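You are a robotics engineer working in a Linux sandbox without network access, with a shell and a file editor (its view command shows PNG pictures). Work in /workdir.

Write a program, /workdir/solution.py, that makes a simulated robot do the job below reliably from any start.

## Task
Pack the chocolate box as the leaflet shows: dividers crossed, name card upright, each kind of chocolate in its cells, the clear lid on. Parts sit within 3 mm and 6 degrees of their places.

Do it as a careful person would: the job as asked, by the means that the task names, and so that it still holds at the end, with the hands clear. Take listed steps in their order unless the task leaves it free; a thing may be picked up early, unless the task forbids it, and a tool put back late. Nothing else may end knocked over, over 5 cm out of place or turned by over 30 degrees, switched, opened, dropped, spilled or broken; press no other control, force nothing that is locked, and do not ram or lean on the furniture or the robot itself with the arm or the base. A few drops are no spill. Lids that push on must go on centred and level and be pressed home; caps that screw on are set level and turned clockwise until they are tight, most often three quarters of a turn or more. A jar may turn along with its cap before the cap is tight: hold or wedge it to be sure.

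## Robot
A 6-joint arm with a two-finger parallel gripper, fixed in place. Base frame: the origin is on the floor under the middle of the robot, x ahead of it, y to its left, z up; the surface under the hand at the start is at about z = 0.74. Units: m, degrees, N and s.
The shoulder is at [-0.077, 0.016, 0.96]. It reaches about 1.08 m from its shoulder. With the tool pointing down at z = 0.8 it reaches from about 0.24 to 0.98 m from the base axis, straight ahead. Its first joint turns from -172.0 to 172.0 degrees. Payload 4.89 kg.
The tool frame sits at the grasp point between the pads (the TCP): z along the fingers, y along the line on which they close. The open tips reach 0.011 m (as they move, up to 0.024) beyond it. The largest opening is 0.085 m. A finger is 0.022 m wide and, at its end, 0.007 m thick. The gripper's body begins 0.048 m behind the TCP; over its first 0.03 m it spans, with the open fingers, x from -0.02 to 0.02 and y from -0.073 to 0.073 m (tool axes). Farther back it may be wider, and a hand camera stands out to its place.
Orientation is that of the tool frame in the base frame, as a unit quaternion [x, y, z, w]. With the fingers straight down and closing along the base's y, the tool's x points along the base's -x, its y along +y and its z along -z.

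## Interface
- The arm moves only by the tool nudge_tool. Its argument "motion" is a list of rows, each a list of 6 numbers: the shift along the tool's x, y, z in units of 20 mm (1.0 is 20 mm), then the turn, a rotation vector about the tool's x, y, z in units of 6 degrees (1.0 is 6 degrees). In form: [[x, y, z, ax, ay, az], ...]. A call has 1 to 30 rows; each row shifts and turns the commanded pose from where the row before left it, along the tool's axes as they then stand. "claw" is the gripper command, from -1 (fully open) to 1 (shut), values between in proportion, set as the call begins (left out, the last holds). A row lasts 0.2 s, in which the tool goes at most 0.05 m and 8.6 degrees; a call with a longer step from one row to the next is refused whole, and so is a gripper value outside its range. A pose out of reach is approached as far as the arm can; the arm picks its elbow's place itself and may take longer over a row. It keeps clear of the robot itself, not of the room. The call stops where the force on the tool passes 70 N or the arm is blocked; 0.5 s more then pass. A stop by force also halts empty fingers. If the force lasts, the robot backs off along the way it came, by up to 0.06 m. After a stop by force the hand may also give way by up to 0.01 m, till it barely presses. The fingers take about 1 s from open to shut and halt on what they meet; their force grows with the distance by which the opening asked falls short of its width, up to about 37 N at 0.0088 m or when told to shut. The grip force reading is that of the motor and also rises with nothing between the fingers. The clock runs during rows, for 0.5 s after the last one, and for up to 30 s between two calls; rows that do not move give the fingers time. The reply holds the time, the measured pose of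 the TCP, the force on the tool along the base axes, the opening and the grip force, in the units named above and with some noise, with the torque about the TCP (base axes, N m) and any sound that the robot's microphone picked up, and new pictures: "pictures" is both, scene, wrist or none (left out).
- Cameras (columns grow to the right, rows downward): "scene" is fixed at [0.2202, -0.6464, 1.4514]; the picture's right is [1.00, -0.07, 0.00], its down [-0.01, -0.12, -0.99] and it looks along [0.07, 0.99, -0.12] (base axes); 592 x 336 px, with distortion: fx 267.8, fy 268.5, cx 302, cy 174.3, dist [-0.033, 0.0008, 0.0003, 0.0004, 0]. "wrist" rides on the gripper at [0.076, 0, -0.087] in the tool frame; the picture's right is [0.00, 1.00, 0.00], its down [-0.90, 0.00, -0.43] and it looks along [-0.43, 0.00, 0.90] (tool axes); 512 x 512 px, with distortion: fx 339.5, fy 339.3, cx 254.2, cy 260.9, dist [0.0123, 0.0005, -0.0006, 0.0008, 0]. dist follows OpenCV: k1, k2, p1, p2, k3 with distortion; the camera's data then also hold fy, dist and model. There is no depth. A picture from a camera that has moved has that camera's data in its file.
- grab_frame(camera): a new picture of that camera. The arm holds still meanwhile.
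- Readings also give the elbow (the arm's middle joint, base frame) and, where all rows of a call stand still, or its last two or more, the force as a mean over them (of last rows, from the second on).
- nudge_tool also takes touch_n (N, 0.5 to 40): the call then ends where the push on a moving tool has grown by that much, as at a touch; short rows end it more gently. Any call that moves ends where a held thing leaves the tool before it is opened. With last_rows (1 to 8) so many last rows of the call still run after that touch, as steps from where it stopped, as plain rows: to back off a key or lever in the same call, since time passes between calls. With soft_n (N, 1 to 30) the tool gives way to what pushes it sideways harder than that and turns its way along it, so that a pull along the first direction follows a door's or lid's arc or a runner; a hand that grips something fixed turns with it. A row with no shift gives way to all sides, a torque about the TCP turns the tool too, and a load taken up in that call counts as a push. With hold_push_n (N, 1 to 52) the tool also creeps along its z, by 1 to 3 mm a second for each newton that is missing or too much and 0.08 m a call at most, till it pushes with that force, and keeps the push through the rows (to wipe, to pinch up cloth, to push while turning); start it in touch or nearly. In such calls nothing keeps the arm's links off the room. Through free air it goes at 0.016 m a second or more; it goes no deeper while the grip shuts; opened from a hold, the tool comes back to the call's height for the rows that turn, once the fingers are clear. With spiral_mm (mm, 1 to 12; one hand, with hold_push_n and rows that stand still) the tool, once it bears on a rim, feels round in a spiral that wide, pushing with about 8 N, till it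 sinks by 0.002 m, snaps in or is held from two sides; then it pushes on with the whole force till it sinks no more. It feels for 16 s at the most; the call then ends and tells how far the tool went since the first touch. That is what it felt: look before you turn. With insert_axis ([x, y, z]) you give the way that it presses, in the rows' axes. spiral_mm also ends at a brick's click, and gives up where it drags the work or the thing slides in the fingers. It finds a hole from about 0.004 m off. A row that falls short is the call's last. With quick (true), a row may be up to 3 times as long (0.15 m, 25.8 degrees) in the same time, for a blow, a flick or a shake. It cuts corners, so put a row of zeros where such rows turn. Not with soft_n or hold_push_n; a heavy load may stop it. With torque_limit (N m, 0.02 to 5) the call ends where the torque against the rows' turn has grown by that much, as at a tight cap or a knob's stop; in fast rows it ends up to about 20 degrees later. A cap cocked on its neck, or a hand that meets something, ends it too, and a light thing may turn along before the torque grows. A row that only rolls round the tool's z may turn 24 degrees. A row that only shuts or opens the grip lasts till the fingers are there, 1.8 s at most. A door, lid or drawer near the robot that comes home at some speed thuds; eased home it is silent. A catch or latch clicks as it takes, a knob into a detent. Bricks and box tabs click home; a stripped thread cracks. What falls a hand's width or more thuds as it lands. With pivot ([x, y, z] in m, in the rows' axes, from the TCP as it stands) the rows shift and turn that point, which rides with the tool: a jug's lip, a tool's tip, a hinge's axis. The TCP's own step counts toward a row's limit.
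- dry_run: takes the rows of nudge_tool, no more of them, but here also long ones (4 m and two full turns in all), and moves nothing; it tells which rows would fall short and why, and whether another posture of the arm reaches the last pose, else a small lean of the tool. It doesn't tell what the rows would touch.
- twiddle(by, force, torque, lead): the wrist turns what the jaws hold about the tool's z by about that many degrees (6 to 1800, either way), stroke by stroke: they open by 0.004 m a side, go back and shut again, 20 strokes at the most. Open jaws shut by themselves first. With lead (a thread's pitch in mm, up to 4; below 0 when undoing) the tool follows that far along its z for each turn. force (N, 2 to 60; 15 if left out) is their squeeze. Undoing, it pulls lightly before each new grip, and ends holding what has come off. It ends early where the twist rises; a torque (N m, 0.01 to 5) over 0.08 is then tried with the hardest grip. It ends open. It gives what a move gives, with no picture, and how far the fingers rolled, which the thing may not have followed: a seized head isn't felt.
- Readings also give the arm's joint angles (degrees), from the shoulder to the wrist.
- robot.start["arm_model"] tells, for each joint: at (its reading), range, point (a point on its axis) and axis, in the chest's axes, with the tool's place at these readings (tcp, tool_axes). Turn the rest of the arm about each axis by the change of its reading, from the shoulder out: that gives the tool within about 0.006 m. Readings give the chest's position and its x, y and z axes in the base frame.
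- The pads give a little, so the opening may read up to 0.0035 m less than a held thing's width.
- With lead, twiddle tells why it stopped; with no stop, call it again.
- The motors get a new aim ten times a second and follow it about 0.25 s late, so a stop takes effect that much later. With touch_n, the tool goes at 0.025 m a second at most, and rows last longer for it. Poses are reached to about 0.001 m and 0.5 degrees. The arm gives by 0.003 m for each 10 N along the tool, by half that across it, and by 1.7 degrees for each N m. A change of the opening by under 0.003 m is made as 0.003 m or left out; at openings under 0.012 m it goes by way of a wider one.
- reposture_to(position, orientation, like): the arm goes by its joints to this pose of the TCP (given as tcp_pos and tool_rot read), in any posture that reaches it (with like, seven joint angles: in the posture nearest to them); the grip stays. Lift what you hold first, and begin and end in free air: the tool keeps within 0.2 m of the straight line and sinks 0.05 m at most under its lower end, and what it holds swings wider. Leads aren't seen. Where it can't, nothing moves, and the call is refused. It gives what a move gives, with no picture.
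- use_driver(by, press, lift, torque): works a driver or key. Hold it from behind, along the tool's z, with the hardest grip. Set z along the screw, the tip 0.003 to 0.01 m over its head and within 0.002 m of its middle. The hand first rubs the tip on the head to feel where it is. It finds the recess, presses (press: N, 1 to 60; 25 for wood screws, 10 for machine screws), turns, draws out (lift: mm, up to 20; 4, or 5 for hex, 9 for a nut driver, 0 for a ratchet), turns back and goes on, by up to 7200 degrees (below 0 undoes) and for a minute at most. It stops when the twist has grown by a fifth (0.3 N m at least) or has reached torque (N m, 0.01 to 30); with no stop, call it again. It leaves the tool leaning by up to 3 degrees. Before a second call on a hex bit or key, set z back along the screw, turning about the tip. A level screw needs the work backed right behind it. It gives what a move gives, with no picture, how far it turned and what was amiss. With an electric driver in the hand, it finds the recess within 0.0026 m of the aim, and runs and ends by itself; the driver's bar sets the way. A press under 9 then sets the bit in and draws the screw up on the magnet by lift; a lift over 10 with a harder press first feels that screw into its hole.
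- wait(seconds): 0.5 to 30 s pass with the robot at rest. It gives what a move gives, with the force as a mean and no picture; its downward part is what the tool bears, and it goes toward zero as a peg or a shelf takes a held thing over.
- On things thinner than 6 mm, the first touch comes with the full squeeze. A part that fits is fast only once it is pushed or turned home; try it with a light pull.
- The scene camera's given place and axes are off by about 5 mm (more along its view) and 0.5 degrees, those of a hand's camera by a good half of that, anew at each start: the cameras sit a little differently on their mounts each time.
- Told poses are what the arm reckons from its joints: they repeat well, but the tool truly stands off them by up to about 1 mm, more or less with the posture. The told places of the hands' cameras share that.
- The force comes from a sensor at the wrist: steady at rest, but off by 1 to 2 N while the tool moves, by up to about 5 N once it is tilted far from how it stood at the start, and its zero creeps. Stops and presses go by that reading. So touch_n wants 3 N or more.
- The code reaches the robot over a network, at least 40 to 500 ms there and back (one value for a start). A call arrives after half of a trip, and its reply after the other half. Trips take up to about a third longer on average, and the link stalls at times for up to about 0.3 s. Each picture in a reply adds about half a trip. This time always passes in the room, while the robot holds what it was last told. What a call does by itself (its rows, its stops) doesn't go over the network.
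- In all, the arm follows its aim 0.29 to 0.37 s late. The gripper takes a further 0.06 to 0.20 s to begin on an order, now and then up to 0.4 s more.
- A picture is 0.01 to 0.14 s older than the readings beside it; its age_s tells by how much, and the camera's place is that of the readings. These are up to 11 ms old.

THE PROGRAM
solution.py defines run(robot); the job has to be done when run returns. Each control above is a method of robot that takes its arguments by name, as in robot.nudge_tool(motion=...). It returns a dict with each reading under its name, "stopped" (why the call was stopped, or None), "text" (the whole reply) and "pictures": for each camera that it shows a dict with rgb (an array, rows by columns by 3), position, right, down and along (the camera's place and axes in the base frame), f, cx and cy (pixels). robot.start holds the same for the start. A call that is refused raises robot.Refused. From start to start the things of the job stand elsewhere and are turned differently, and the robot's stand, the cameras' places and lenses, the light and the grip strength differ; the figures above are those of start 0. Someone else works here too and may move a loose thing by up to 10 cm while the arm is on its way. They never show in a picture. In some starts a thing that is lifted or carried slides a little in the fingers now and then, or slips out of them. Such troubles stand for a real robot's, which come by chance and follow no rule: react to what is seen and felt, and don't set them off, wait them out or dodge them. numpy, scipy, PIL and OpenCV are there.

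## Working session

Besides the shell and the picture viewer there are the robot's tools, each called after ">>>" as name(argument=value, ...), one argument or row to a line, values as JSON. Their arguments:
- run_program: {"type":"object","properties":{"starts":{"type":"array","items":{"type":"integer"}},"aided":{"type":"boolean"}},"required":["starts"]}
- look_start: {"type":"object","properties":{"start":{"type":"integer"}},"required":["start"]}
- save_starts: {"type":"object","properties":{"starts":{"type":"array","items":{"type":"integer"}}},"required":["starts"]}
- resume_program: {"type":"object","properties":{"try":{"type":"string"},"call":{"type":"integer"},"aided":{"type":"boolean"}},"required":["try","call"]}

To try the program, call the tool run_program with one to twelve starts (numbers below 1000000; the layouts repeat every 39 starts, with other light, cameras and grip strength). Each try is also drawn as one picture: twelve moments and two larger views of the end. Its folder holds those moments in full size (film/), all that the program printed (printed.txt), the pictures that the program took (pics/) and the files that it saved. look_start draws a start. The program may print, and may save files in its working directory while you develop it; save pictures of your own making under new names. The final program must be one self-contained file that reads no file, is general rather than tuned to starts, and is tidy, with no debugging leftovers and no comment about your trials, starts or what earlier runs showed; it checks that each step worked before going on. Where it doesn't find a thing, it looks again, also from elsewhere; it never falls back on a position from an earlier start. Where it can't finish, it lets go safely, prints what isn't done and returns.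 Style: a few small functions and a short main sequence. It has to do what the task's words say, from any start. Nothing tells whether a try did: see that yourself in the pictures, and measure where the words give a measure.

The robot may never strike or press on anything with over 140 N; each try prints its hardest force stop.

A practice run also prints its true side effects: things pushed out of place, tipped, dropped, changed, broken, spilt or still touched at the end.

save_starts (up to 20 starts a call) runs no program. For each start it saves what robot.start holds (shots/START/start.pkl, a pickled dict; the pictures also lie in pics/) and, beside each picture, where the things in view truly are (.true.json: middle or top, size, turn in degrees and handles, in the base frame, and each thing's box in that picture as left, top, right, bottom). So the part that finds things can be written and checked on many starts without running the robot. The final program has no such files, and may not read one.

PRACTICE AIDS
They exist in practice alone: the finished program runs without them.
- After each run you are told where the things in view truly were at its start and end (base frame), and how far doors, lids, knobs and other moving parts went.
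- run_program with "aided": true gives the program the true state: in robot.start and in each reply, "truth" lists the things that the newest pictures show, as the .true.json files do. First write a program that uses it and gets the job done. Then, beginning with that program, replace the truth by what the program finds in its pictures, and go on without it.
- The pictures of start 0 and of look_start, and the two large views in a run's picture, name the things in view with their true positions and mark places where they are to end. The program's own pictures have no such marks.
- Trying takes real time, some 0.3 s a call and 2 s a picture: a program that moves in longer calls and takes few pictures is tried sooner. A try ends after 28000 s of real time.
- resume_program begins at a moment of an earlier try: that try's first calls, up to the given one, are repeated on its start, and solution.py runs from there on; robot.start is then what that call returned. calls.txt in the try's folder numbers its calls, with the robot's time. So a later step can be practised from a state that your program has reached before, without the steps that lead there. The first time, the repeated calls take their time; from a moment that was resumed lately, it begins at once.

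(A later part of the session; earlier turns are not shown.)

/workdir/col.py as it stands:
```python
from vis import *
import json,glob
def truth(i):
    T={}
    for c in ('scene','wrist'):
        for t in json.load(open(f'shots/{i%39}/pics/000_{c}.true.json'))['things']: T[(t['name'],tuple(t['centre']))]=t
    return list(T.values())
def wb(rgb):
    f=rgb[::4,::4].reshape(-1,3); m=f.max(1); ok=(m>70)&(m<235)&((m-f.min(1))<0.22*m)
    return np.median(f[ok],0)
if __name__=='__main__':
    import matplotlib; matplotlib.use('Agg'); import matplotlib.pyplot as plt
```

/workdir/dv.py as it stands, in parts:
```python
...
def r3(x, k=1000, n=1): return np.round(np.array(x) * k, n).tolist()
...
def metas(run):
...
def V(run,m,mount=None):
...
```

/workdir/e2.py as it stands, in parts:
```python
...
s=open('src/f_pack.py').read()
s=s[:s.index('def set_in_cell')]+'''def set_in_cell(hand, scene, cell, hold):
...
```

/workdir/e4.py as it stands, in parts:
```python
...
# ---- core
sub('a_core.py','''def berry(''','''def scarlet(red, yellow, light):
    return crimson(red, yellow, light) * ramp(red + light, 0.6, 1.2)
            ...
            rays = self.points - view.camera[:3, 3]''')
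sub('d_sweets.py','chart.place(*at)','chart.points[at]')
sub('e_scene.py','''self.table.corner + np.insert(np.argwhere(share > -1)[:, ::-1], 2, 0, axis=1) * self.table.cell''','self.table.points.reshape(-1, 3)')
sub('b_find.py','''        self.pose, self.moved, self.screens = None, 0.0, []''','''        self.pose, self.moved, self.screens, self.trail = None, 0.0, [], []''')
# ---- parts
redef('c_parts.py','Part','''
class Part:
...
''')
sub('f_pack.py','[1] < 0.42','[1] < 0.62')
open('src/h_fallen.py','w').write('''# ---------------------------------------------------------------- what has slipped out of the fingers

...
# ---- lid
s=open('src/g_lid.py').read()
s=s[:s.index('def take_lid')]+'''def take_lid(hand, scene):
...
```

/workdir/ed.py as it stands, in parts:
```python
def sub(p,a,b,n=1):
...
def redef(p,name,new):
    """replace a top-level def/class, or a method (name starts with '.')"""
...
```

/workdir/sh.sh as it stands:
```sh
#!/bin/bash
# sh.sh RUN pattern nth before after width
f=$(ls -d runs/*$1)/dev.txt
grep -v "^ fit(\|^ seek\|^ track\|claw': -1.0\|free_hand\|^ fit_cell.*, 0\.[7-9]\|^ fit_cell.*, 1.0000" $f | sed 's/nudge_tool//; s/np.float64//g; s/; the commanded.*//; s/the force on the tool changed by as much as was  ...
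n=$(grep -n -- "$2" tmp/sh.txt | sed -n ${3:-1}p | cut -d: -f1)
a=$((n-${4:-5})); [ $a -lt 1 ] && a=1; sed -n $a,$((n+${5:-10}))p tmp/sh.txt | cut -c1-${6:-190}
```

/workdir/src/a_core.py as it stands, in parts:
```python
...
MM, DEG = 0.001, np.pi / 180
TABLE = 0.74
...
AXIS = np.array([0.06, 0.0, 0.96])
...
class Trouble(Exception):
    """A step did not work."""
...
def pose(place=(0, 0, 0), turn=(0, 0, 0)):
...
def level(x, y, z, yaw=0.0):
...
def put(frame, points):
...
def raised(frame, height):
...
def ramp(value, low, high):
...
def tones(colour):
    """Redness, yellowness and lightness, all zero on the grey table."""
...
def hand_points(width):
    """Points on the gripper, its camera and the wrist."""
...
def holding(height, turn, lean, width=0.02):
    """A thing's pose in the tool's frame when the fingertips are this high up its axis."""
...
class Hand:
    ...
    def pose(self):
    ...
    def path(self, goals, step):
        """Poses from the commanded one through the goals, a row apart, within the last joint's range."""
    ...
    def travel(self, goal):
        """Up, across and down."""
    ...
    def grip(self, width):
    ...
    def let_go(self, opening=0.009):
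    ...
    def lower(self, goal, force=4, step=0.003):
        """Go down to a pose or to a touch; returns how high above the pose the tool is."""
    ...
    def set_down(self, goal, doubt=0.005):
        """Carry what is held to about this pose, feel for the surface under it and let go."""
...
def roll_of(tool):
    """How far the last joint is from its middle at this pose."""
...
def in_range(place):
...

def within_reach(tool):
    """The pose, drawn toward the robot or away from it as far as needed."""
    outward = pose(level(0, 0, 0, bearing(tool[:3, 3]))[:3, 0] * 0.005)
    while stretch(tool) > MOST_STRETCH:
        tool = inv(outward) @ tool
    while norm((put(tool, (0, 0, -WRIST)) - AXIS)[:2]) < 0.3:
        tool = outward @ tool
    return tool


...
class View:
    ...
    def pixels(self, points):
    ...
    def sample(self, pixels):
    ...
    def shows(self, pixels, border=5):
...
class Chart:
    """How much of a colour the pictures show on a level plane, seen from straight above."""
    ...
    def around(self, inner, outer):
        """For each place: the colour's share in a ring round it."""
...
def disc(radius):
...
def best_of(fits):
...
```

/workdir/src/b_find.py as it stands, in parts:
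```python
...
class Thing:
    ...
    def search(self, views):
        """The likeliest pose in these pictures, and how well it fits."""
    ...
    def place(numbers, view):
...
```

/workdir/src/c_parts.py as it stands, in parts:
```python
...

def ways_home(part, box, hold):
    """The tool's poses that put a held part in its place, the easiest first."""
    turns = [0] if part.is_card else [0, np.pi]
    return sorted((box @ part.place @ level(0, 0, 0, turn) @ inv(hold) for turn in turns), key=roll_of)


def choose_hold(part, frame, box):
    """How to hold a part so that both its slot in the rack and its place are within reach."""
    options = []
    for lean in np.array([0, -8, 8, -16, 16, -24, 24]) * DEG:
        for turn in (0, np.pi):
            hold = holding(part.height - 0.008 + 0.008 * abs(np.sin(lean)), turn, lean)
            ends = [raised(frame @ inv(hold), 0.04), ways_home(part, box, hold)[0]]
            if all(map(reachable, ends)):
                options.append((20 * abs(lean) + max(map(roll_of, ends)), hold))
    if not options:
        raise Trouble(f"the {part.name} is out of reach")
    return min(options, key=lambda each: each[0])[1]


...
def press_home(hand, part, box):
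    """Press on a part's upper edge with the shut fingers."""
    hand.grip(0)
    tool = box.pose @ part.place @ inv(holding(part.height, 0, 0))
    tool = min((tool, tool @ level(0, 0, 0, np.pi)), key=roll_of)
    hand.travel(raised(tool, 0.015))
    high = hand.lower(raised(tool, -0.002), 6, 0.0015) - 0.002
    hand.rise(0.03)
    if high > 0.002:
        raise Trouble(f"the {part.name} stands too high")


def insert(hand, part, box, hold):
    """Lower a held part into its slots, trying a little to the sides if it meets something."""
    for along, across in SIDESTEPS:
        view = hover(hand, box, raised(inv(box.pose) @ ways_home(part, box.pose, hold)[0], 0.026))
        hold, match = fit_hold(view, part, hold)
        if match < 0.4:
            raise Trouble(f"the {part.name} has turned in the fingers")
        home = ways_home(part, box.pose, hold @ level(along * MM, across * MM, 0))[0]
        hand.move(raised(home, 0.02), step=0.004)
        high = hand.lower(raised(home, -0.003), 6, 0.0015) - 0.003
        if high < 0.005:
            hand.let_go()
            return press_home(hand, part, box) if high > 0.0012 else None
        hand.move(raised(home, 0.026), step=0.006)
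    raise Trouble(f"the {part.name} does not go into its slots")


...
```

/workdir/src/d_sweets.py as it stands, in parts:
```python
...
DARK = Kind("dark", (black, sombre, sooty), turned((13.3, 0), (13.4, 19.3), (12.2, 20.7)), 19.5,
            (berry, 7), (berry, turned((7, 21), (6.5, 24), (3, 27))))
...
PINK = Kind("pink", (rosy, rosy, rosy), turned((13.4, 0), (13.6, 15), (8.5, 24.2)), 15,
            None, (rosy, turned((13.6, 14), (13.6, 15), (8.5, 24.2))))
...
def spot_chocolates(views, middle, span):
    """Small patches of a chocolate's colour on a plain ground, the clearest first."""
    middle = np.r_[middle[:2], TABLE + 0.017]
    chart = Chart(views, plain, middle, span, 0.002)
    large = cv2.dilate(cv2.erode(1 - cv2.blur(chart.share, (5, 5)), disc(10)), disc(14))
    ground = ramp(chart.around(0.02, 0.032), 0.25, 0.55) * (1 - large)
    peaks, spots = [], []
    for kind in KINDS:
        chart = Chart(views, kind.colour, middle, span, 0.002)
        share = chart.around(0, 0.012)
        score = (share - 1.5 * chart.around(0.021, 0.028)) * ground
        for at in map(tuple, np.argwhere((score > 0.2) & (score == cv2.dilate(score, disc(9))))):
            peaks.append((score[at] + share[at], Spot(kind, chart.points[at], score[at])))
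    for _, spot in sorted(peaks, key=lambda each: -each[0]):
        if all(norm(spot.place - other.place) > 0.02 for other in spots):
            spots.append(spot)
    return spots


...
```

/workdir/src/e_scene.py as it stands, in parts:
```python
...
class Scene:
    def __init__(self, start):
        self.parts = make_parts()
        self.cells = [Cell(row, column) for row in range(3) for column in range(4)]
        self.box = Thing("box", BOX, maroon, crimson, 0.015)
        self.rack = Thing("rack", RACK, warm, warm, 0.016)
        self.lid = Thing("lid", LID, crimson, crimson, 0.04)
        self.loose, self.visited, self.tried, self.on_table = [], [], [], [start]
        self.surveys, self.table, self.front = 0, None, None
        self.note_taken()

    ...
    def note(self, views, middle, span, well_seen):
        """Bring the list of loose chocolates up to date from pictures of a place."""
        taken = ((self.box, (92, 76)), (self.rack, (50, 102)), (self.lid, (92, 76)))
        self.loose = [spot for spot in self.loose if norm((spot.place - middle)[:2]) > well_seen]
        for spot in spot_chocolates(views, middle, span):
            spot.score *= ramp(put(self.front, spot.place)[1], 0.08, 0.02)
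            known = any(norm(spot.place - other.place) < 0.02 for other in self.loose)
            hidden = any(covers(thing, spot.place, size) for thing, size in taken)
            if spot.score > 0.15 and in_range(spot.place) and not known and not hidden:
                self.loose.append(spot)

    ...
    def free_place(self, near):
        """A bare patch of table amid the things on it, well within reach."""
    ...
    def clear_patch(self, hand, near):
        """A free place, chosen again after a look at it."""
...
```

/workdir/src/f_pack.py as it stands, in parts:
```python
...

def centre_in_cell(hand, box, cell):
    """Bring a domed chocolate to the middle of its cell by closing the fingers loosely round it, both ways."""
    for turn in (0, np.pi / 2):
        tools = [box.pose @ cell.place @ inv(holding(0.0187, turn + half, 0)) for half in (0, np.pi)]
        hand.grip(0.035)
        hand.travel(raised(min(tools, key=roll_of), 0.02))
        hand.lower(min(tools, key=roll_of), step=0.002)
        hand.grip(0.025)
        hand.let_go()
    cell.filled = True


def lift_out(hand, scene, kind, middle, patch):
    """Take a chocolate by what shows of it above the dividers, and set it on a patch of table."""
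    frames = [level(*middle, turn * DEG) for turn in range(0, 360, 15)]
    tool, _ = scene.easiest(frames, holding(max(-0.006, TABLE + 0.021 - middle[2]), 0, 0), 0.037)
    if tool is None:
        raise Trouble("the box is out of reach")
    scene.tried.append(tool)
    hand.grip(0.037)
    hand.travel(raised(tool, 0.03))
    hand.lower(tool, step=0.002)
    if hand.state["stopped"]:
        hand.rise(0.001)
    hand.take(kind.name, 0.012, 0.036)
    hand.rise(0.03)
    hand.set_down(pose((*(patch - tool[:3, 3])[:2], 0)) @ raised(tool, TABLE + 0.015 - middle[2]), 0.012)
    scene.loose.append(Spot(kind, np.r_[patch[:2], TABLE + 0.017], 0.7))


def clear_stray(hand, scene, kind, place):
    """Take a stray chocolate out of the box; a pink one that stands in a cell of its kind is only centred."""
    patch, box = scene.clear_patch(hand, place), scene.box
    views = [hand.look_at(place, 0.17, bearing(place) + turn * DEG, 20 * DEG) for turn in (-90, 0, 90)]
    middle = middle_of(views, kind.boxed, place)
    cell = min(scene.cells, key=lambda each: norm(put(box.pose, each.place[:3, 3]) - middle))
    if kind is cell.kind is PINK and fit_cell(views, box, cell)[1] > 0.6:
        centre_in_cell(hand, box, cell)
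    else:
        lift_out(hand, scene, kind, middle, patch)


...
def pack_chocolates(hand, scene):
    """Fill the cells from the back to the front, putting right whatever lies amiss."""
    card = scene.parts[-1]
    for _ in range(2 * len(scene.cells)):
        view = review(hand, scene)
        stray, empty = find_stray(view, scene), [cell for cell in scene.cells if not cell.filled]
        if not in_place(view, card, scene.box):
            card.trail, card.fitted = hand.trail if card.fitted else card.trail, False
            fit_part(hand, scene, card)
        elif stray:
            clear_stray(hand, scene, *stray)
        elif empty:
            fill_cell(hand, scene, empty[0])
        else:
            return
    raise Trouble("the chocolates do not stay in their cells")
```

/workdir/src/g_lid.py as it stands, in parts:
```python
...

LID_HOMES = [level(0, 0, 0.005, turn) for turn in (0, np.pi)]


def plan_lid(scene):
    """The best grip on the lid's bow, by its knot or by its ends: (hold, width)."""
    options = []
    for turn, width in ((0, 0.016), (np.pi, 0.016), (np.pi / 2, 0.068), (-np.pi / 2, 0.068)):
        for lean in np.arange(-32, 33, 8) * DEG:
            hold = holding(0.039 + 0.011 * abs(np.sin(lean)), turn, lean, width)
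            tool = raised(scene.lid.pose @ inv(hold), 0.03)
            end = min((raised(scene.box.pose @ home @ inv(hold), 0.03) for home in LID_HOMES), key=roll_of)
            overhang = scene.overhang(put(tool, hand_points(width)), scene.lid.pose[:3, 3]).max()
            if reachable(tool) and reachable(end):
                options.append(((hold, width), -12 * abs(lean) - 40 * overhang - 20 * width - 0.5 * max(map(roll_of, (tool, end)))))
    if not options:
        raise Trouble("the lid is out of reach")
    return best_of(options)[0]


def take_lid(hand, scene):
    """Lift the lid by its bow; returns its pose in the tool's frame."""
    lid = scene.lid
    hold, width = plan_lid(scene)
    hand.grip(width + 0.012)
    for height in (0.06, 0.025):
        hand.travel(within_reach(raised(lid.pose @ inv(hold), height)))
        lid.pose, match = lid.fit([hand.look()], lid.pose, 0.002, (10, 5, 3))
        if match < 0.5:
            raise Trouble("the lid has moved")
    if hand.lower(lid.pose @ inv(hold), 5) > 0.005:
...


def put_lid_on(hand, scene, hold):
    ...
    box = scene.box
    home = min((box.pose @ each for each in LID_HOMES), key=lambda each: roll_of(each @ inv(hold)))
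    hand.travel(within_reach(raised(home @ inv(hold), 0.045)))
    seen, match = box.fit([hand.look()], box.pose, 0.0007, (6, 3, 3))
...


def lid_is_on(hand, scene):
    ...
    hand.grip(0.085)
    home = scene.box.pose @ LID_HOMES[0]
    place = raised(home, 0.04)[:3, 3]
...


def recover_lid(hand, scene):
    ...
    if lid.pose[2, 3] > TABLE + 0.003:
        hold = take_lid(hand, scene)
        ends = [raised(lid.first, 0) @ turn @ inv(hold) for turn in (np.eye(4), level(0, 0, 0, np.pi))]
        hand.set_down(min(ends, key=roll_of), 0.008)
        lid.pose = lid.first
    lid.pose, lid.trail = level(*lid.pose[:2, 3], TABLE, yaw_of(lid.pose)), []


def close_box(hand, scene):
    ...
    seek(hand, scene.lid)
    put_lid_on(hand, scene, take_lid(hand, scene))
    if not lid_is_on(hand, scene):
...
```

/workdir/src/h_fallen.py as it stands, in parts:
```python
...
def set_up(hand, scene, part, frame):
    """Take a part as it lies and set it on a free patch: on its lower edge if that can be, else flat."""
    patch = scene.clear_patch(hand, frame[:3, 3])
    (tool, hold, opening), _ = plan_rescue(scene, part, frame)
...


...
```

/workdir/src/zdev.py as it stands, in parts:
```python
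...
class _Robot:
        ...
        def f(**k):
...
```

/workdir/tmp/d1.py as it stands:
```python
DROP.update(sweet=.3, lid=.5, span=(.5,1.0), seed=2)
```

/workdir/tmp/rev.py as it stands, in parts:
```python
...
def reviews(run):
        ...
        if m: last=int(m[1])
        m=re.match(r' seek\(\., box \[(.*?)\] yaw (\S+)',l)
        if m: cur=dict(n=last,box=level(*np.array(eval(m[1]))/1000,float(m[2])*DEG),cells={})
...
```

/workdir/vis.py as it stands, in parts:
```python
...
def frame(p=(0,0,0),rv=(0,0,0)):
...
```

View /workdir/tmp/m.png

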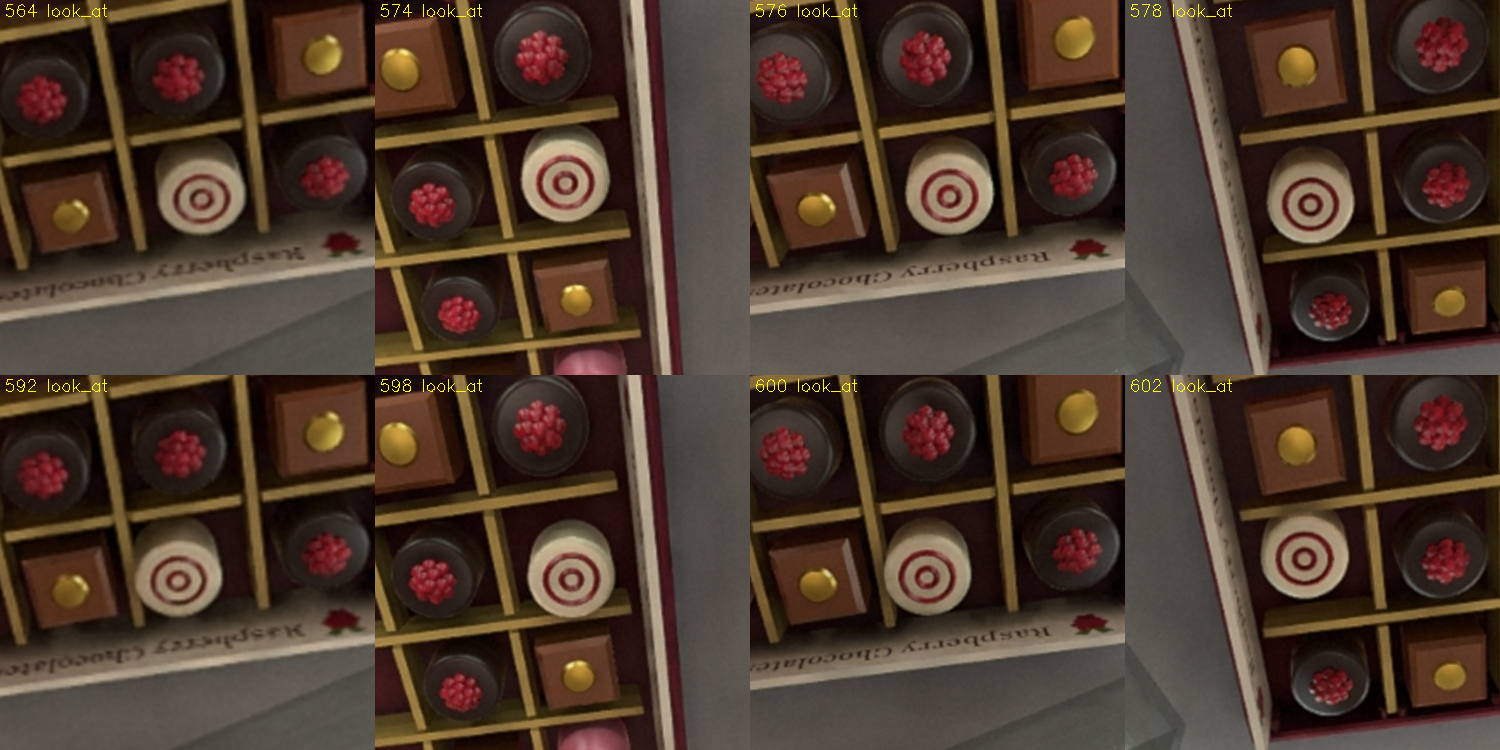

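```bash
cd /workdir && python - <<'E'
from ed import *
redef('f_pack.py','centre_in_cell','''
def centre_in_cell(hand, box, cell):
    """Bring a chocolate to the middle of its cell by closing the fingers loosely round it, both ways."""
    for turn in (0, np.pi / 2):
        tool = min((box.pose @ cell.place @ inv(holding(0.0182, turn + half, 0)) for half in (0, np.pi)), key=roll_of)
        hand.grip(cell.kind.size + 0.008)
        hand.travel(raised(tool, 0.025))
        hand.lower(tool, step=0.002)
        hand.grip(0.025 if cell.kind is PINK else cell.kind.size + 0.001)
        hand.let_go(0.005)
    cell.filled = True
''')
sub('f_pack.py','a pink one that stands in a cell of its kind is only centred','one that stands in a cell of its kind is only centred')
sub('f_pack.py','kind is cell.kind is PINK and','kind is cell.kind and')
sub('f_pack.py',"0, 0), 0.037)","0, 0), 0.034)")
sub('f_pack.py',"hand.grip(0.037)","hand.grip(0.034)")
sub('f_pack.py',"0.012, 0.036)","0.012, 0.033)")
sub('f_pack.py',"""    for _ in range(2 * len(scene.cells)):
        view = review""","""    for _ in scene.rounds:
        view = review""")
sub('e_scene.py',"self.surveys, self.table, self.front = 0, None, None","self.surveys, self.rounds, self.table, self.front = 0, iter(range(70)), None, None")
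redef('g_lid.py','plan_lid','''
def both_ways(frame):
    return [frame, frame @ level(0, 0, 0, np.pi)]


def plan_lid(scene, goal):
    """The best grip on the lid's bow, by its knot or by its ends, for taking it to a goal: (hold, width)."""
    options = []
    for turn, width in ((0, 0.016), (np.pi, 0.016), (np.pi / 2, 0.068), (-np.pi / 2, 0.068)):
        for lean in np.arange(-32, 33, 8) * DEG:
            hold = holding(0.039 + 0.011 * abs(np.sin(lean)), turn, lean, width)
            ends = [raised(scene.lid.pose @ inv(hold), 0.03), raised(handiest(goal, hold), 0.03)]
            overhang = scene.overhang(put(ends[0], hand_points(width)), scene.lid.pose[:3, 3]).max()
            if all(map(reachable, ends)):
                options.append(((hold, width), -12 * abs(lean) - 40 * overhang - 20 * width - 0.5 * max(map(roll_of, ends))))
    if not options:
        raise Trouble("the lid is out of reach")
    return best_of(options)[0]
''')
sub('g_lid.py','''def both_ways(frame):
    return [frame, frame @ level(0, 0, 0, np.pi)]


''','')
sub('g_lid.py','LID_HOMES = [level(0, 0, 0.005, turn) for turn in (0, np.pi)]','LID_SEAT = 0.005')
sub('g_lid.py','def take_lid(hand, scene):','def take_lid(hand, scene, goal):')
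sub('g_lid.py','plan_lid(scene)\n','plan_lid(scene, goal)\n')
sub('g_lid.py','''    home = min((box.pose @ each for each in LID_HOMES), key=lambda each: roll_of(each @ inv(hold)))
''','''    home = handiest(raised(box.pose, LID_SEAT), hold) @ hold
''')
sub('g_lid.py','home = scene.box.pose @ LID_HOMES[0]','home = raised(scene.box.pose, LID_SEAT)')
sub('g_lid.py','''        hold = take_lid(hand, scene)
        ends = [raised(lid.first, 0) @ turn @ inv(hold) for turn in (np.eye(4), level(0, 0, 0, np.pi))]
        hand.set_down(min(ends, key=roll_of), 0.008)
''','''        hand.set_down(handiest(lid.first, take_lid(hand, scene, lid.first)), 0.008)
''')
sub('g_lid.py','take_lid(hand, scene))','take_lid(hand, scene, raised(scene.box.pose, LID_SEAT)))')
sub('a_core.py','''def within_reach(tool):''','''def handiest(frame, hold):
    """The tool's pose that has a held thing at this frame or turned half round, whichever rolls the wrist less."""
    return min((frame @ level(0, 0, 0, turn) @ inv(hold) for turn in (0, np.pi)), key=roll_of)


def within_reach(tool):''')
sub('f_pack.py',"min((box.pose @ cell.place @ inv(holding(0.0182, turn + half, 0)) for half in (0, np.pi)), key=roll_of)","handiest(box.pose @ cell.place, holding(0.0182, turn, 0))")
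redef('c_parts.py','ways_home','''
def way_home(part, box, hold):
    """The tool's pose that puts a held part in its place; a divider may go in either way round."""
    return box @ part.place @ inv(hold) if part.is_card else handiest(box @ part.place, hold)
''')
sub('c_parts.py','ways_home(part, box, hold)[0]','way_home(part, box, hold)')
sub('c_parts.py','ways_home(part, box.pose, hold)[0]','way_home(part, box.pose, hold)')
sub('c_parts.py','ways_home(part, box.pose, hold @ level(along * MM, across * MM, 0))[0]','way_home(part, box.pose, hold @ level(along * MM, across * MM, 0))')
sub('c_parts.py','''    tool = box.pose @ part.place @ inv(holding(part.height, 0, 0))
    tool = min((tool, tool @ level(0, 0, 0, np.pi)), key=roll_of)
''','''    tool = handiest(box.pose @ part.place, holding(part.height, 0, 0))
''')
E
grep -n "ways_home\|LID_HOMES" src/*; python build.py tmp/drop.py tmp/d1.py;  ./sh.sh 031_start111 "TROUBLE" 1 3 70 170 | grep -v "^look\|^ lower\|MIDDLE\|MARKS" | head -60
```

```text
1756 lines
   #42  {'claw': 1.0} tcp [0.1211, 0.5476, 0.7807] F [0.8, 0.4, 0.3] w 0.0026 g 37.3
   #44  {} tcp [0.121, 0.5478, 0.8103] F [0.9, 0.4, -0.3] w 0.0 g 31.8 STOP stopped in row 4: the held thing left the tool
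 take_part TROUBLE it slipped out of the fingers
 fit_part TROUBLE it slipped out of the fingers
 find_fallen(., ., long divider, (., ., 0.0120), ((#), (#)), ([0.0, 0.0, -2.0] yaw 0.00 tilt 0.0, [0.0, 4.0, -0.9] yaw 0.00 tilt 30.0, [0.0, 6.9, 2.0] yaw 0.00 tilt 60.0,
 find_part(., ., long divider) -> [119.7, 548.1, 755.0] yaw 24.70 tilt 90.0
 plan_rescue(., long divider, [119.7, 548.1, 755.0] yaw 24.70 tilt 90.0) -> (([191.7, 572.3, 777.9] yaw -155.30 tilt 179.9, [75.5, 8.0, 22.9] yaw 180.00 tilt 90.0, 0.0270
 plan_rescue(., long divider, [119.7, 548.1, 755.0] yaw 24.70 tilt 90.0) -> (([191.7, 572.3, 777.9] yaw -155.30 tilt 179.9, [75.5, 8.0, 22.9] yaw 180.00 tilt 90.0, 0.0270
   #66  {'claw': 0.365} tcp [0.4378, 0.3418, 0.9817] F [0.6, 0.4, -0.2] w 0.0267 g 0.1
   #69  {'touch_n': 4} tcp [0.1907, 0.5728, 0.7734] F [1.0, 0.2, 0.1] w 0.0267 g 0.1
   #70  {'claw': 1.0} tcp [0.1907, 0.5728, 0.7735] F [0.9, -0.3, 0.1] w 0.0158 g 41.7
   #74  {'touch_n': 4} tcp [0.4516, 0.2977, 0.7646] F [0.4, -0.4, 0.4] w 0.0158 g 42.1 STOP stopped in row 16: TOUCH
   #75  {'claw': 0.416} tcp [0.4516, 0.2977, 0.7646] F [0.7, -0.5, 0.3] w 0.0244 g 0.1
 set_up(., ., long divider, [119.7, 548.1, 755.0] yaw 24.70 tilt 90.0) -> None
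 find_fallen(., ., long divider, (., ., 0.0120), ((#), (#)), ([0.0, 0.0, -2.0] yaw 0.00 tilt 0.0, [0.0, 4.0, -0.9] yaw 0.00 tilt 30.0, [0.0, 6.9, 2.0] yaw 0.00 tilt 60.0,
 find_part(., ., long divider) -> [469.8, 370.0, 741.0] yaw 82.13 tilt 90.0
 plan_rescue(., long divider, [469.8, 370.0, 741.0] yaw 82.13 tilt 90.0) -> (([461.8, 371.1, 764.0] yaw -97.87 tilt 180.0, [-0.0, -8.0, 22.9] yaw 180.00 tilt 90.0, 0.0270
 plan_rescue(., long divider, [469.8, 370.0, 741.0] yaw 82.13 tilt 90.0) -> (([463.9, 386.0, 764.0] yaw -97.87 tilt 180.0, [15.0, -8.0, 22.9] yaw 180.00 tilt 90.0, 0.0270
   #96  {'claw': 0.365} tcp [0.4372, 0.341, 0.9828] F [0.9, -0.4, 0.0] w 0.0271 g 0.0
   #99  {'touch_n': 4} tcp [0.4639, 0.3856, 0.764] F [0.6, 0.0, 0.8] w 0.0267 g 0.1 STOP stopped in row 17: TOUCH
   #100  {'claw': 1.0} tcp [0.4641, 0.3859, 0.7647] F [1.0, -0.2, 2.2] w 0.0158 g 41.5
   #104  {'touch_n': 4} tcp [0.2801, 0.3759, 0.7648] F [0.2, 0.4, 1.2] w 0.0158 g 41.8 STOP stopped in row 15: TOUCH
   #105  {'claw': 0.416} tcp [0.2801, 0.3759, 0.7648] F [0.4, 0.3, 0.3] w 0.0248 g 0.1
 set_up(., ., long divider, [469.8, 370.0, 741.0] yaw 82.13 tilt 90.0) -> None
 find_fallen(., ., long divider, (., ., 0.0120), ((#), (#)), ([0.0, 0.0, -2.0] yaw 0.00 tilt 0.0, [0.0, 4.0, -0.9] yaw 0.00 tilt 30.0, [0.0, 6.9, 2.0] yaw 0.00 tilt 60.0,
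 find_part(., ., long divider) -> [264.7, 369.7, 742.0] yaw 171.14 tilt 90.0
 plan_rescue(., long divider, [264.7, 369.7, 742.0] yaw 171.14 tilt 90.0) -> (([266.0, 377.6, 764.9] yaw 171.14 tilt 179.9, [-0.0, -8.0, 22.9] yaw -0.00 tilt 90.0, 0.0270
 plan_rescue(., long divider, [264.7, 369.7, 742.0] yaw 171.14 tilt 90.0) -> (([280.8, 375.3, 764.9] yaw 171.14 tilt 179.9, [15.0, -8.0, 22.9] yaw -0.00 tilt 90.0, 0.0270
   #126  {'claw': 0.365} tcp [0.2434, 0.3322, 0.983] F [0.5, 0.0, 0.7] w 0.0271 g 0.1
   #129  {'touch_n': 4} tcp [0.281, 0.3754, 0.7639] F [0.5, -0.2, 0.2] w 0.0271 g 0.1 STOP stopped in row 17: TOUCH
   #130  {'claw': 1.0} tcp [0.281, 0.3755, 0.7644] F [1.3, 0.7, 1.2] w 0.0158 g 41.6
   #134  {'touch_n': 4} tcp [0.5385, 0.4619, 0.7737] F [0.9, -0.6, 0.4] w 0.0158 g 41.3 STOP stopped in row 12: TOUCH
   #135  {'claw': 0.416} tcp [0.5385, 0.462, 0.7737] F [0.7, -0.1, -0.2] w 0.0248 g 0.0
 set_up(., ., long divider, [264.7, 369.7, 742.0] yaw 171.14 tilt 90.0) -> None
 find_fallen(., ., long divider, (., ., 0.0120), ((#), (#)), ([0.0, 0.0, -2.0] yaw 0.00 tilt 0.0, [0.0, 4.0, -0.9] yaw 0.00 tilt 30.0, [0.0, 6.9, 2.0] yaw 0.00 tilt 60.0,
 find_part(., ., long divider) -> [544.3, 446.0, 746.3] yaw 82.46 tilt 90.0
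 plan_rescue(., long divider, [544.3, 446.0, 746.3] yaw 82.46 tilt 90.0) -> (([536.2, 445.5, 769.2] yaw -97.54 tilt 176.2, [-0.0, -8.0, 22.9] yaw 180.00 tilt 90.0, 0.0270
 plan_rescue(., long divider, [544.3, 446.0, 746.3] yaw 82.46 tilt 90.0) -> (([536.2, 445.5, 769.2] yaw -97.54 tilt 176.2, [-0.0, -8.0, 22.9] yaw 180.00 tilt 90.0, 0.0270
   #156  {'claw': 0.365} tcp [0.5117, 0.4157, 0.9831] F [1.8, -0.7, -0.3] w 0.0267 g 0.1
   #159  {'touch_n': 4} tcp [0.5361, 0.446, 0.7647] F [0.2, -0.5, 0.7] w 0.0267 g 0.1
   #160  {'claw': 1.0} tcp [0.5361, 0.446, 0.7648] F [0.4, -0.3, 0.9] w 0.0 g 33.5
   #162  {'claw': 0.812} tcp [0.5361, 0.446, 0.7652] F [0.6, -0.1, 1.3] w 0.0079 g 0.1
 set_up TROUBLE the long divider is not between the fingers
 recover TROUBLE the long divider is not between the fingers
 fit_part TROUBLE the long divider is not between the fingers
 find_fallen(., ., long divider, (., ., 0.0120), ((#), (#)), ([0.0, 0.0, -2.0] yaw 0.00 tilt 0.0, [0.0, 4.0, -0.9] yaw 0.00 tilt 30.0, [0.0, 6.9, 2.0] yaw 0.00 tilt 60.0,
 find_part(., ., long divider) -> [486.7, 403.5, 740.8] yaw 75.12 tilt 90.0
```

```bash
cd /workdir && python - <<'E'
from ed import *
sub('h_fallen.py',"patch = scene.clear_patch(hand, frame[:3, 3])","patch = scene.free_place(frame[:3, 3])")
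E
./sh.sh 031_start111 "TROUBLE" 1 0 170 170 | grep "find_part\|TROUBLE\|topple\|set_up\|insert\|touch_n" | sed -n 22,70p;  grep -n "DROP\|TROUBLE\|find_on_top\|centre_in\|^ lift_out\|LIDON" runs/031_start121/dev.txt | cut -c1-140 | head -30
```

```text
 find_part(., ., long divider) -> [498.2, 388.7, 740.9] yaw 75.21 tilt 90.0
   #208  {'touch_n': 4} tcp [0.494, 0.4052, 0.7673] F [0.8, -0.9, 0.5] w 0.0 g 31.9 STOP stopped in row 15: TOUCH
 find_part(., ., long divider) -> [502.0, 409.5, 741.7] yaw 75.28 tilt 90.0
   #230  {'touch_n': 4} tcp [0.4932, 0.4273, 0.7674] F [0.9, 0.3, 0.6] w 0.0 g 31.7 STOP stopped in row 15: TOUCH
 find_part(., ., long divider) -> [507.7, 433.2, 740.7] yaw 75.46 tilt 90.0
   #252  {'touch_n': 4} tcp [0.4988, 0.4509, 0.7671] F [0.5, -0.3, 0.5] w 0.0 g 33.8 STOP stopped in row 14: TOUCH
 find_part(., ., long divider) -> [505.9, 415.4, 741.0] yaw 75.54 tilt 90.0
   #274  {'touch_n': 4} tcp [0.4932, 0.4192, 0.7671] F [0.2, -0.7, 0.2] w 0.0 g 33.7 STOP stopped in row 15: TOUCH
 recover TROUBLE the long divider will not stand
 fit_part TROUBLE the long divider will not stand
 find_part(., ., long divider) -> [503.5, 394.7, 740.9] yaw 75.64 tilt 90.0
   #299  {'touch_n': 4} tcp [0.4921, 0.382, 0.7671] F [1.1, -0.2, 0.0] w 0.0 g 32.1 STOP stopped in row 15: TOUCH
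 find_part(., ., long divider) -> [500.6, 373.3, 740.8] yaw 75.53 tilt 90.0
   #321  {'touch_n': 4} tcp [0.4939, 0.3596, 0.7671] F [1.6, -0.4, 0.2] w 0.0 g 31.8 STOP stopped in row 14: TOUCH
 find_part(., ., long divider) -> [496.1, 346.0, 741.6] yaw 75.33 tilt 90.0
   #343  {'touch_n': 4} tcp [0.493, 0.347, 0.7673] F [1.0, 0.2, 0.7] w 0.0 g 31.7 STOP stopped in row 15: TOUCH
 find_part(., ., long divider) -> [492.9, 323.2, 740.9] yaw 75.43 tilt 90.0
   #367  {'touch_n': 4} tcp [0.4848, 0.3249, 0.7641] F [0.2, 0.4, 0.6] w 0.0277 g 0.1 STOP stopped in row 18: TOUCH
 topple(., long divider, [-0.0, -8.0, 22.9] yaw 180.00 tilt 90.0, [0.4095, 0.3656, 0.74]) -> [0.0, 0.0, 22.5] yaw 180.00 tilt 180.0
249: inspect TROUBLE no dark chocolate is where one seemed to be
269:DROP at [731.5, 62.7, 855.0] yaw 177.62 tilt 180.0
272: set_in_cell TROUBLE it slipped out of the fingers
294: lift_out(., ., dark chocolate, [0.7306, 0.0639, 0.778], [0.6207, -0.1435, 0.74]) -> None [0.1s]
306: inspect TROUBLE no dark chocolate is where one seemed to be
389:DROP at [750.4, -150.0, 855.1] yaw 170.32 tilt 180.0
392: set_in_cell TROUBLE it slipped out of the fingers
505:DROP at [679.4, -3.8, 854.9] yaw 171.73 tilt 180.0
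508: set_in_cell TROUBLE it slipped out of the fingers
535: lift_out(., ., dark chocolate, [0.6787, -0.0051, 0.78], [0.5616, -0.2278, 0.74]) -> None [0.1s]
796: inspect TROUBLE no dark chocolate is where one seemed to be
824: inspect TROUBLE no dark chocolate is where one seemed to be
852: inspect TROUBLE no dark chocolate is where one seemed to be
882: inspect TROUBLE no dark chocolate is where one seemed to be
910: inspect TROUBLE no dark chocolate is where one seemed to be
1021:LIDON 0.95 [[0.7, 1.2, 0.8], [0.2, 1.2, 0.8], [0.7, 1.3, 0.8], [0.2, 1.3, 0.8]] 0.01489016453656405
```

```bash
cd /workdir && sed -n 770,935p runs/031_start121/dev.txt | grep "look #\|inspect\|lie_of" | awk '{printf "%s ", ($1=="look")? $2"("substr($4,1,4)")" : "\n"$0"\n"}' | cut -c1-250
```

```text
#670(look) #672(surv) #674(surv) #676(surv) #678(surv) #680(surv) #682(surv) #685(look) #687(look) 
 inspect TROUBLE no dark chocolate is where one seemed to be
 #690(look) #692(surv) #694(surv) #696(surv) #698(surv) #700(surv) #702(surv) #704(look) #706(look) 
 inspect TROUBLE no dark chocolate is where one seemed to be
 #709(look) #711(surv) #713(surv) #715(surv) #717(surv) #719(surv) #721(surv) #724(look) #726(look) 
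 inspect TROUBLE no dark chocolate is where one seemed to be
 #729(look) #731(look) #733(surv) #735(surv) #737(surv) #739(surv) #741(surv) #743(surv) #745(look) #747(look) 
 inspect TROUBLE no dark chocolate is where one seemed to be
 #750(look) #752(surv) #754(surv) #756(surv) #758(surv) #760(surv) #762(surv) #764(look) #766(look) 
 inspect TROUBLE no dark chocolate is where one seemed to be
 #769(look) #771(surv) #773(surv) #775(surv) #777(surv) #779(surv) #781(surv) 
```

```bash
cd /workdir && python dv.py 031_start121 4 0.72 672 674 676 678 680 682 685 704 724 745 764 783 2>&1 | tail -1; sed -n 935,950p runs/031_start121/dev.txt | cut -c1-160
```

```text
  look #781 by survey t=1594.9
  look #783 by look_at t=1605.7
  look #785 by look_at t=1609.7
  look #787 by look_at t=1614.9
  look #789 by look_at t=1619.1
 lie_of((., .), dark chocolate, [0.9363, -0.0916, 0.757]) -> ([940.6, -90.9, 740.7] yaw -0.00 tilt 0.0, 1.0279) [0.1s]
 inspect(., ., .) -> [940.6, -90.9, 740.7] yaw -0.00 tilt 0.0 [0.7s]
 plan_direct(., ., [940.6, -90.9, 740.7] yaw -0.00 tilt 0.0) -> (([940.6, -90.9, 777.5] yaw 165.00 tilt 180.0, [0.0, 0.0, 36.9] yaw 180.00 tilt 180.0), 6.2166) 
   #790 nudge_tool {'claw': 0.205} tcp [0.9256, -0.0855, 0.82] F [0.4, -0.6, -0.5] w 0.0341 g 0.1 STOP None []
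  look #793 by pick_chocolate t=1626.3
   #795 nudge_tool {'touch_n': 4} tcp [0.9411, -0.0909, 0.777] F [-0.2, -0.7, -0.3] w 0.0341 g 0.1 STOP None []
 lower(., [940.6, -91.0, 777.5] yaw 165.00 tilt 180.0) -> -0.0005 [0.0s]
   #796 nudge_tool {'claw': 1.0} tcp [0.9411, -0.0909, 0.777] F [-0.1, -0.5, -0.3] w 0.0259 g 23.7 STOP None []
 pick_chocolate(., ., dark chocolate, [940.6, -90.9, 740.7] yaw -0.00 tilt 0.0, [940.6, -90.9, 777.5] yaw 165.00 tilt 180.0, [0.0, 0.0, 36.9] yaw 180.00 tilt 18
  look #800 by hover t=1639.1
 fit(box [706.3, 32.4, 740.0] yaw -89.61 tilt 0.0, (.), [706.3, 32.4, 740.0] yaw -89.61 tilt 0.0, 0.0007, (6, 3, 3)) -> ([706.3, 32.0, 740.0] yaw -89.57 tilt 0.
```

View /workdir/tmp/m.png

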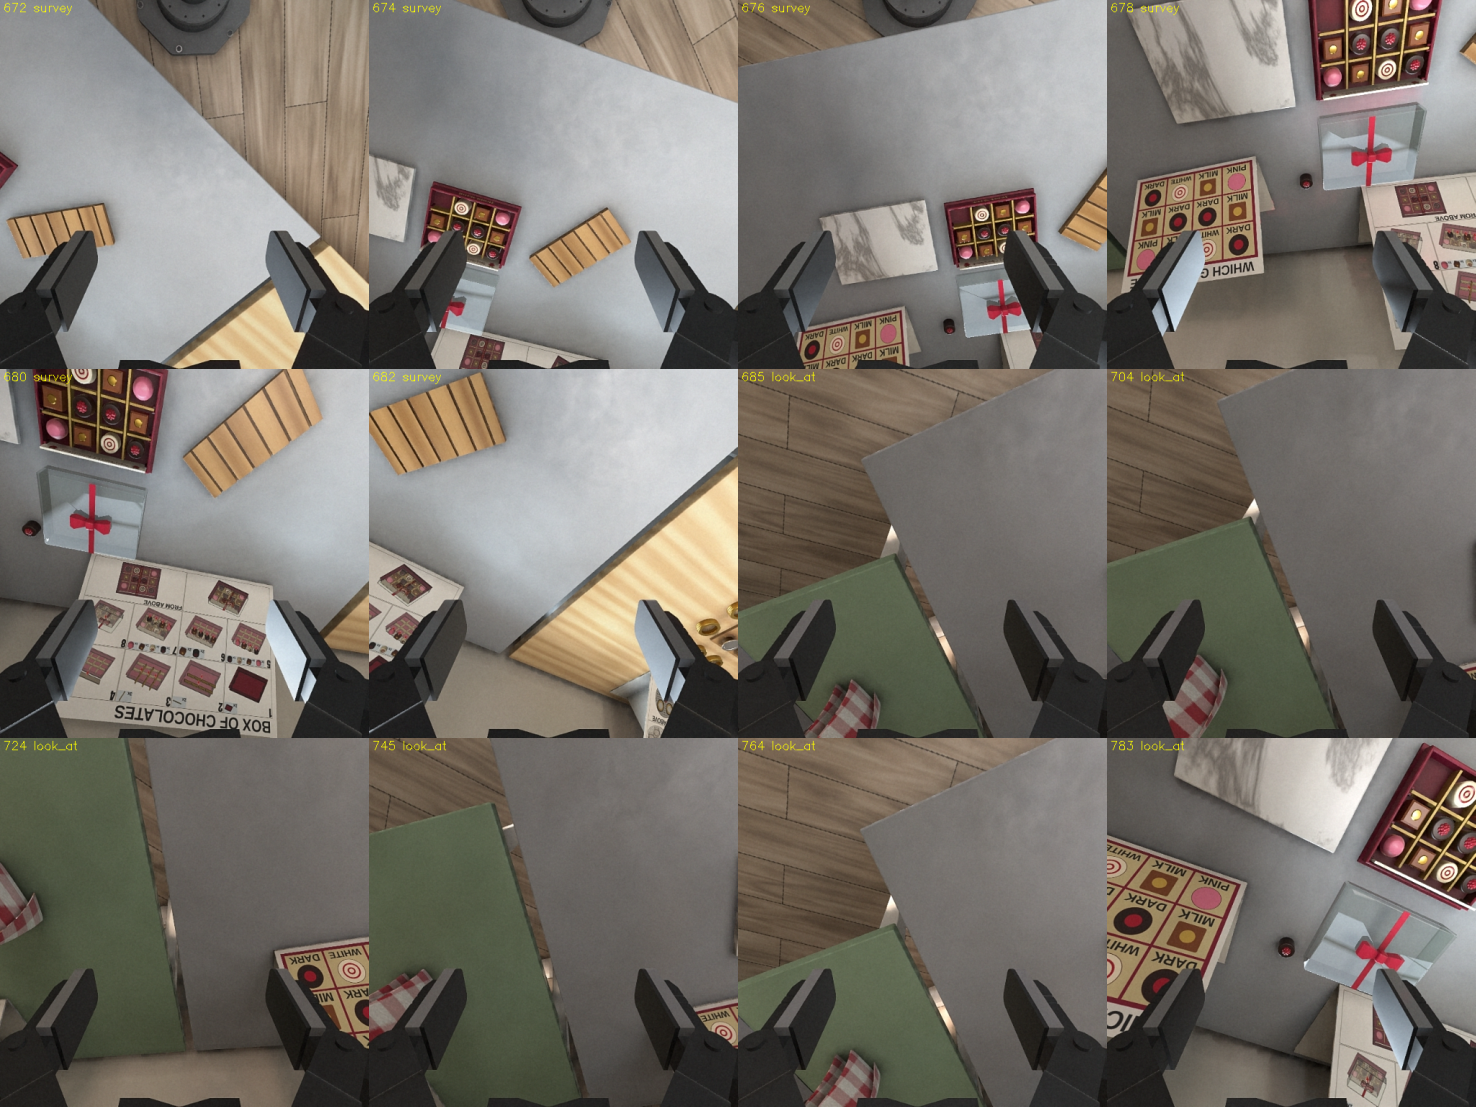

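```bash
cd /workdir && cat > tmp/sp.py <<'E'
from dv import *
run='031_start121'; M={m['n']:m for m in metas(run)}
for a in (672,692,711,733,752,771):
    vs=[V(run,M[n]) for n in range(a,a+12,2)]
    middle=np.array([.706,.032,TABLE+.017]); 
    S=spot_chocolates(vs,middle,.62)
    print(a,[(r3(s.place[:2],1,3),round(float(s.score),2)) for s in S if s.kind is DARK and s.score>.25 and in_range(s.place)][:7])
    p=np.array([.9406,-.091,TABLE+.017])
    ch=Chart(vs,plain,p,.08,.002); large = cv2.dilate(cv2.erode(1 - cv2.blur(ch.share, (5, 5)), disc(10)), disc(14)); c=Chart(vs,black,p,.08,.002)
    print('   plain',ch.around(.02,.032)[40,40].round(2),'large',large[40,40].round(2),'share',c.around(0,.012)[38:43,38:43].max().round(2),'ring',c.around(.021,.028)[40,40].round(2))
    for v in vs:
        if v.shows(v.pixels(p[None]))[0]:
            q=v.pixels(np.array([p+(0,.03,-.017),p+(-.03,0,-.017),p+(0,-.03,-.017),p+(0,.011,0)])); print('      ',v.n,np.round(tones(v.sample(q[None])[0]),2)[2])
E
export PYTHONPATH=$PYTHONPATH:.:tmp; python tmp/sp.py
```

```text
672 [([0.934, -0.088], 0.81), ([1.17, -0.216], 0.39), ([1.142, 0.098], 0.25), ([0.994, 0.02], 0.26)]
   plain 0.97 large 0.01 share 0.97 ring 0.15
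       676 [-0.29 -0.21 -0.28 -1.2 ]
       678 [-0.15 -0.07 -0.18 -1.05]
       680 [-0.11 -0.34 -0.44 -1.2 ]
692 [([0.936, -0.09], 0.86), ([0.892, 0.01], 0.49), ([0.892, 0.06], 0.41), ([0.518, -0.588], 0.49), ([0.566, -0.588], 0.45), ([1.028, 0.02], 0.37), ([1.006, -0.588], 0.41)]
   plain 0.99 large 0.0 share 0.96 ring 0.1
       694 [-0.45 -0.27 -0.37 -1.27]
       698 [0.06 0.13 0.01 0.06]
       700 [-0.35 -0.21 -0.3  -1.11]
711 [([0.934, -0.092], 0.69), ([0.962, -0.588], 0.57), ([1.018, -0.588], 0.48), ([0.89, 0.054], 0.39), ([1.172, -0.158], 0.36), ([1.17, -0.016], 0.28), ([1.17, -0.09], 0.25)]
   plain 0.99 large 0.02 share 0.94 ring 0.18
       715 [-0.25 -0.11 -0.18 -1.01]
       717 [-0.07  0.06 -0.01 -0.83]
       719 [ 0.02 -0.38 -0.41 -1.31]
733 [([0.934, -0.088], 0.8), ([0.992, 0.32], 0.34), ([1.02, -0.588], 0.33), ([0.972, -0.588], 0.31), ([1.14, 0.098], 0.26), ([1.004, 0.65], 0.31), ([0.816, -0.588], 0.26)]
   plain 0.96 large 0.01 share 0.98 ring 0.17
       735 [-0.36 -0.22 -0.32 -1.23]
       741 [-0.21 -0.04 -0.16 -0.9 ]
       743 [-0.08 -0.33 -0.43 -1.28]
752 [([0.936, -0.09], 0.73), ([0.89, 0.052], 0.51), ([1.17, -0.016], 0.36), ([1.172, -0.136], 0.33), ([0.89, 0.0], 0.42), ([0.994, 0.322], 0.28), ([0.832, 0.028], 0.32)]
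   plain 0.99 large 0.01 share 0.94 ring 0.16
       754 [-0.28 -0.14 -0.24 -1.13]
       760 [ 0.01  0.07 -0.01 -0.83]
       762 [ 0.05 -0.38 -0.44 -1.14]
771 [([0.934, -0.088], 0.81), ([1.168, -0.214], 0.4), ([0.996, 0.02], 0.26)]
   plain 0.97 large 0.01 share 0.98 ring 0.15
       775 [-0.34 -0.2  -0.27 -1.24]
       777 [-0.15 -0.05 -0.2  -0.99]
       779 [-0.1  -0.32 -0.41 -1.31]
```

```bash
cd /workdir && cat > tmp/ly.py <<'E'
from dv import *
import re
seen={}
for run in sorted(glob.glob('runs/0*')):
    if not os.path.exists(run+'/dev.txt'): continue
    T=open(run+'/dev.txt').read(); st=int(run.split('start')[1]) if 'start' in run else -1
    l=re.search(r' seek\(\., lid \[(.*?)\] yaw (\S+)',T); b=re.search(r' seek\(\., box \[(.*?)\] yaw (\S+)',T)
    if not l or not b or 'DROP' in T: continue
    lid=level(*np.array(eval(l[1]))/1000,float(l[2])*DEG); box=np.array(eval(b[1]))/1000
    back=sum((lid[:3,3]-o)[:2]/norm((lid[:3,3]-o)[:2]) for o in (AXIS,box))
    front=inv(max((lid@level(0,0,0,t*np.pi/2) for t in range(4)),key=lambda f:f[:2,1]@back))
    ps=[np.array(eval(m))/1000 for m in re.findall(r' inspect\(.*?\) -> \[(.*?)\]',T)]
    if len(ps)>=8: seen[st%39]=(np.round(sorted([put(front,p)[1] for p in ps])[-3:],3).tolist(), round(max(norm((p-box)[:2]) for p in ps),2))
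for k in sorted(seen): print(k,seen[k])
E
export PYTHONPATH=$PYTHONPATH:.:tmp; python tmp/ly.py | sed 's/np.float64//' | paste - - -
```

```text
0 ([-0.063, -0.023, -0.011], (0.37))	1 ([-0.089, -0.046, -0.033], (0.44))	2 ([-0.048, -0.028, -0.019], (0.43))
3 ([-0.171, -0.048, -0.029], (0.43))	4 ([-0.104, -0.052, 0.06], (0.44))	5 ([-0.048, -0.042, -0.041], (0.45))
6 ([-0.095, -0.063, -0.049], (0.43))	7 ([-0.052, -0.042, -0.041], (0.41))	8 ([-0.049, -0.01, -0.002], (0.4))
9 ([-0.061, -0.057, -0.037], (0.43))	22 ([-0.032, -0.027, 0.0], (0.46))	23 ([-0.028, 0.002, 0.025], (0.43))
24 ([-0.086, -0.046, -0.043], (0.4))	25 ([0.003, 0.007, 0.025], (0.42))	26 ([-0.069, -0.06, -0.037], (0.42))
27 ([-0.084, -0.072, -0.02], (0.48))	28 ([-0.046, -0.009, -0.008], (0.42))	29 ([-0.03, -0.016, 0.037], (0.48))
30 ([-0.106, -0.035, -0.028], (0.42))	31 ([-0.019, -0.01, 0.019], (0.39))	32 ([-0.032, -0.029, -0.017], (0.39))
33 ([-0.076, -0.035, -0.034], (0.42))	34 ([-0.005, 0.006, 0.024], (0.44))	35 ([-0.064, -0.05, -0.043], (0.41))
36 ([-0.048, -0.025, 0.001], (0.44))	37 ([-0.201, -0.139, -0.139], (0.44))	38 ([-0.031, -0.02, -0.015], (0.36))
```

```bash
cd /workdir && cat > tmp/ly2.py <<'E'
from dv import *
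import re
done=set()
for run in sorted(glob.glob('runs/0[123]*'))[::-1]:
    if not os.path.exists(run+'/dev.txt') or 'start' not in run: continue
    T=open(run+'/dev.txt').read(); st=int(run.split('start')[1])
    l=re.search(r' seek\(\., lid \[(.*?)\] yaw (\S+)',T); b=re.search(r' seek\(\., box \[(.*?)\] yaw (\S+)',T)
    if not l or not b or st in done: continue
    M=[m for m in metas(run) if m['by']=='survey'][:6]
    if len(M)<6: continue
    done.add(st)
    lid=level(*np.array(eval(l[1]))/1000,float(l[2])*DEG); box=np.array(eval(b[1]))/1000
    back=sum((lid[:3,3]-o)[:2]/norm((lid[:3,3]-o)[:2]) for o in (AXIS,box))
    front=inv(max((lid@level(0,0,0,t*np.pi/2) for t in range(4)),key=lambda f:f[:2,1]@back))
    S=spot_chocolates([V(run,m) for m in M],box,.62)
    print(st,st%39,[(s.kind.name[:4],round(float(put(front,s.place)[1]),3),round(float(s.score),2)) for s in S if s.score>.42 and .02<put(front,s.place)[1]<.16 and in_range(s.place) and norm((s.place-box)[:2])<.6 and not (np.abs(put(inv(lid),s.place)[:2])<(.092,.076)).all()],flush=True)
E
export PYTHONPATH=$PYTHONPATH:.:tmp; python tmp/ly2.py | grep -v "\[\]"
```

```text
121 4 [('dark', 0.055, 0.86)]
103 25 [('whit', 0.023, 0.91)]
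107 29 [('dark', 0.031, 0.83)]
101 23 [('milk', 0.021, 0.92)]
112 34 [('milk', 0.021, 0.83)]
```

```bash
cd /workdir && python - <<'E'
from ed import *
sub('e_scene.py',"ramp(put(self.front, spot.place)[1], 0.08, 0.02)","ramp(put(self.front, spot.place)[1], 0.14, 0.06)")
sub('d_sweets.py',"""    ground = ramp(chart.around(0.02, 0.032), 0.25, 0.55) * (1 - large)
""","""    inside = (np.abs(chart.points - middle) < span - 0.015).all(-1)
    ground = ramp(chart.around(0.02, 0.032), 0.25, 0.55) * (1 - large) * inside
""")
E
echo "DROP.update(sweet=.3, lid=.6, span=(.5,1.0), seed=2)" > tmp/d1.py; python build.py tmp/drop.py tmp/d1.py
```

```text
1757 lines
```

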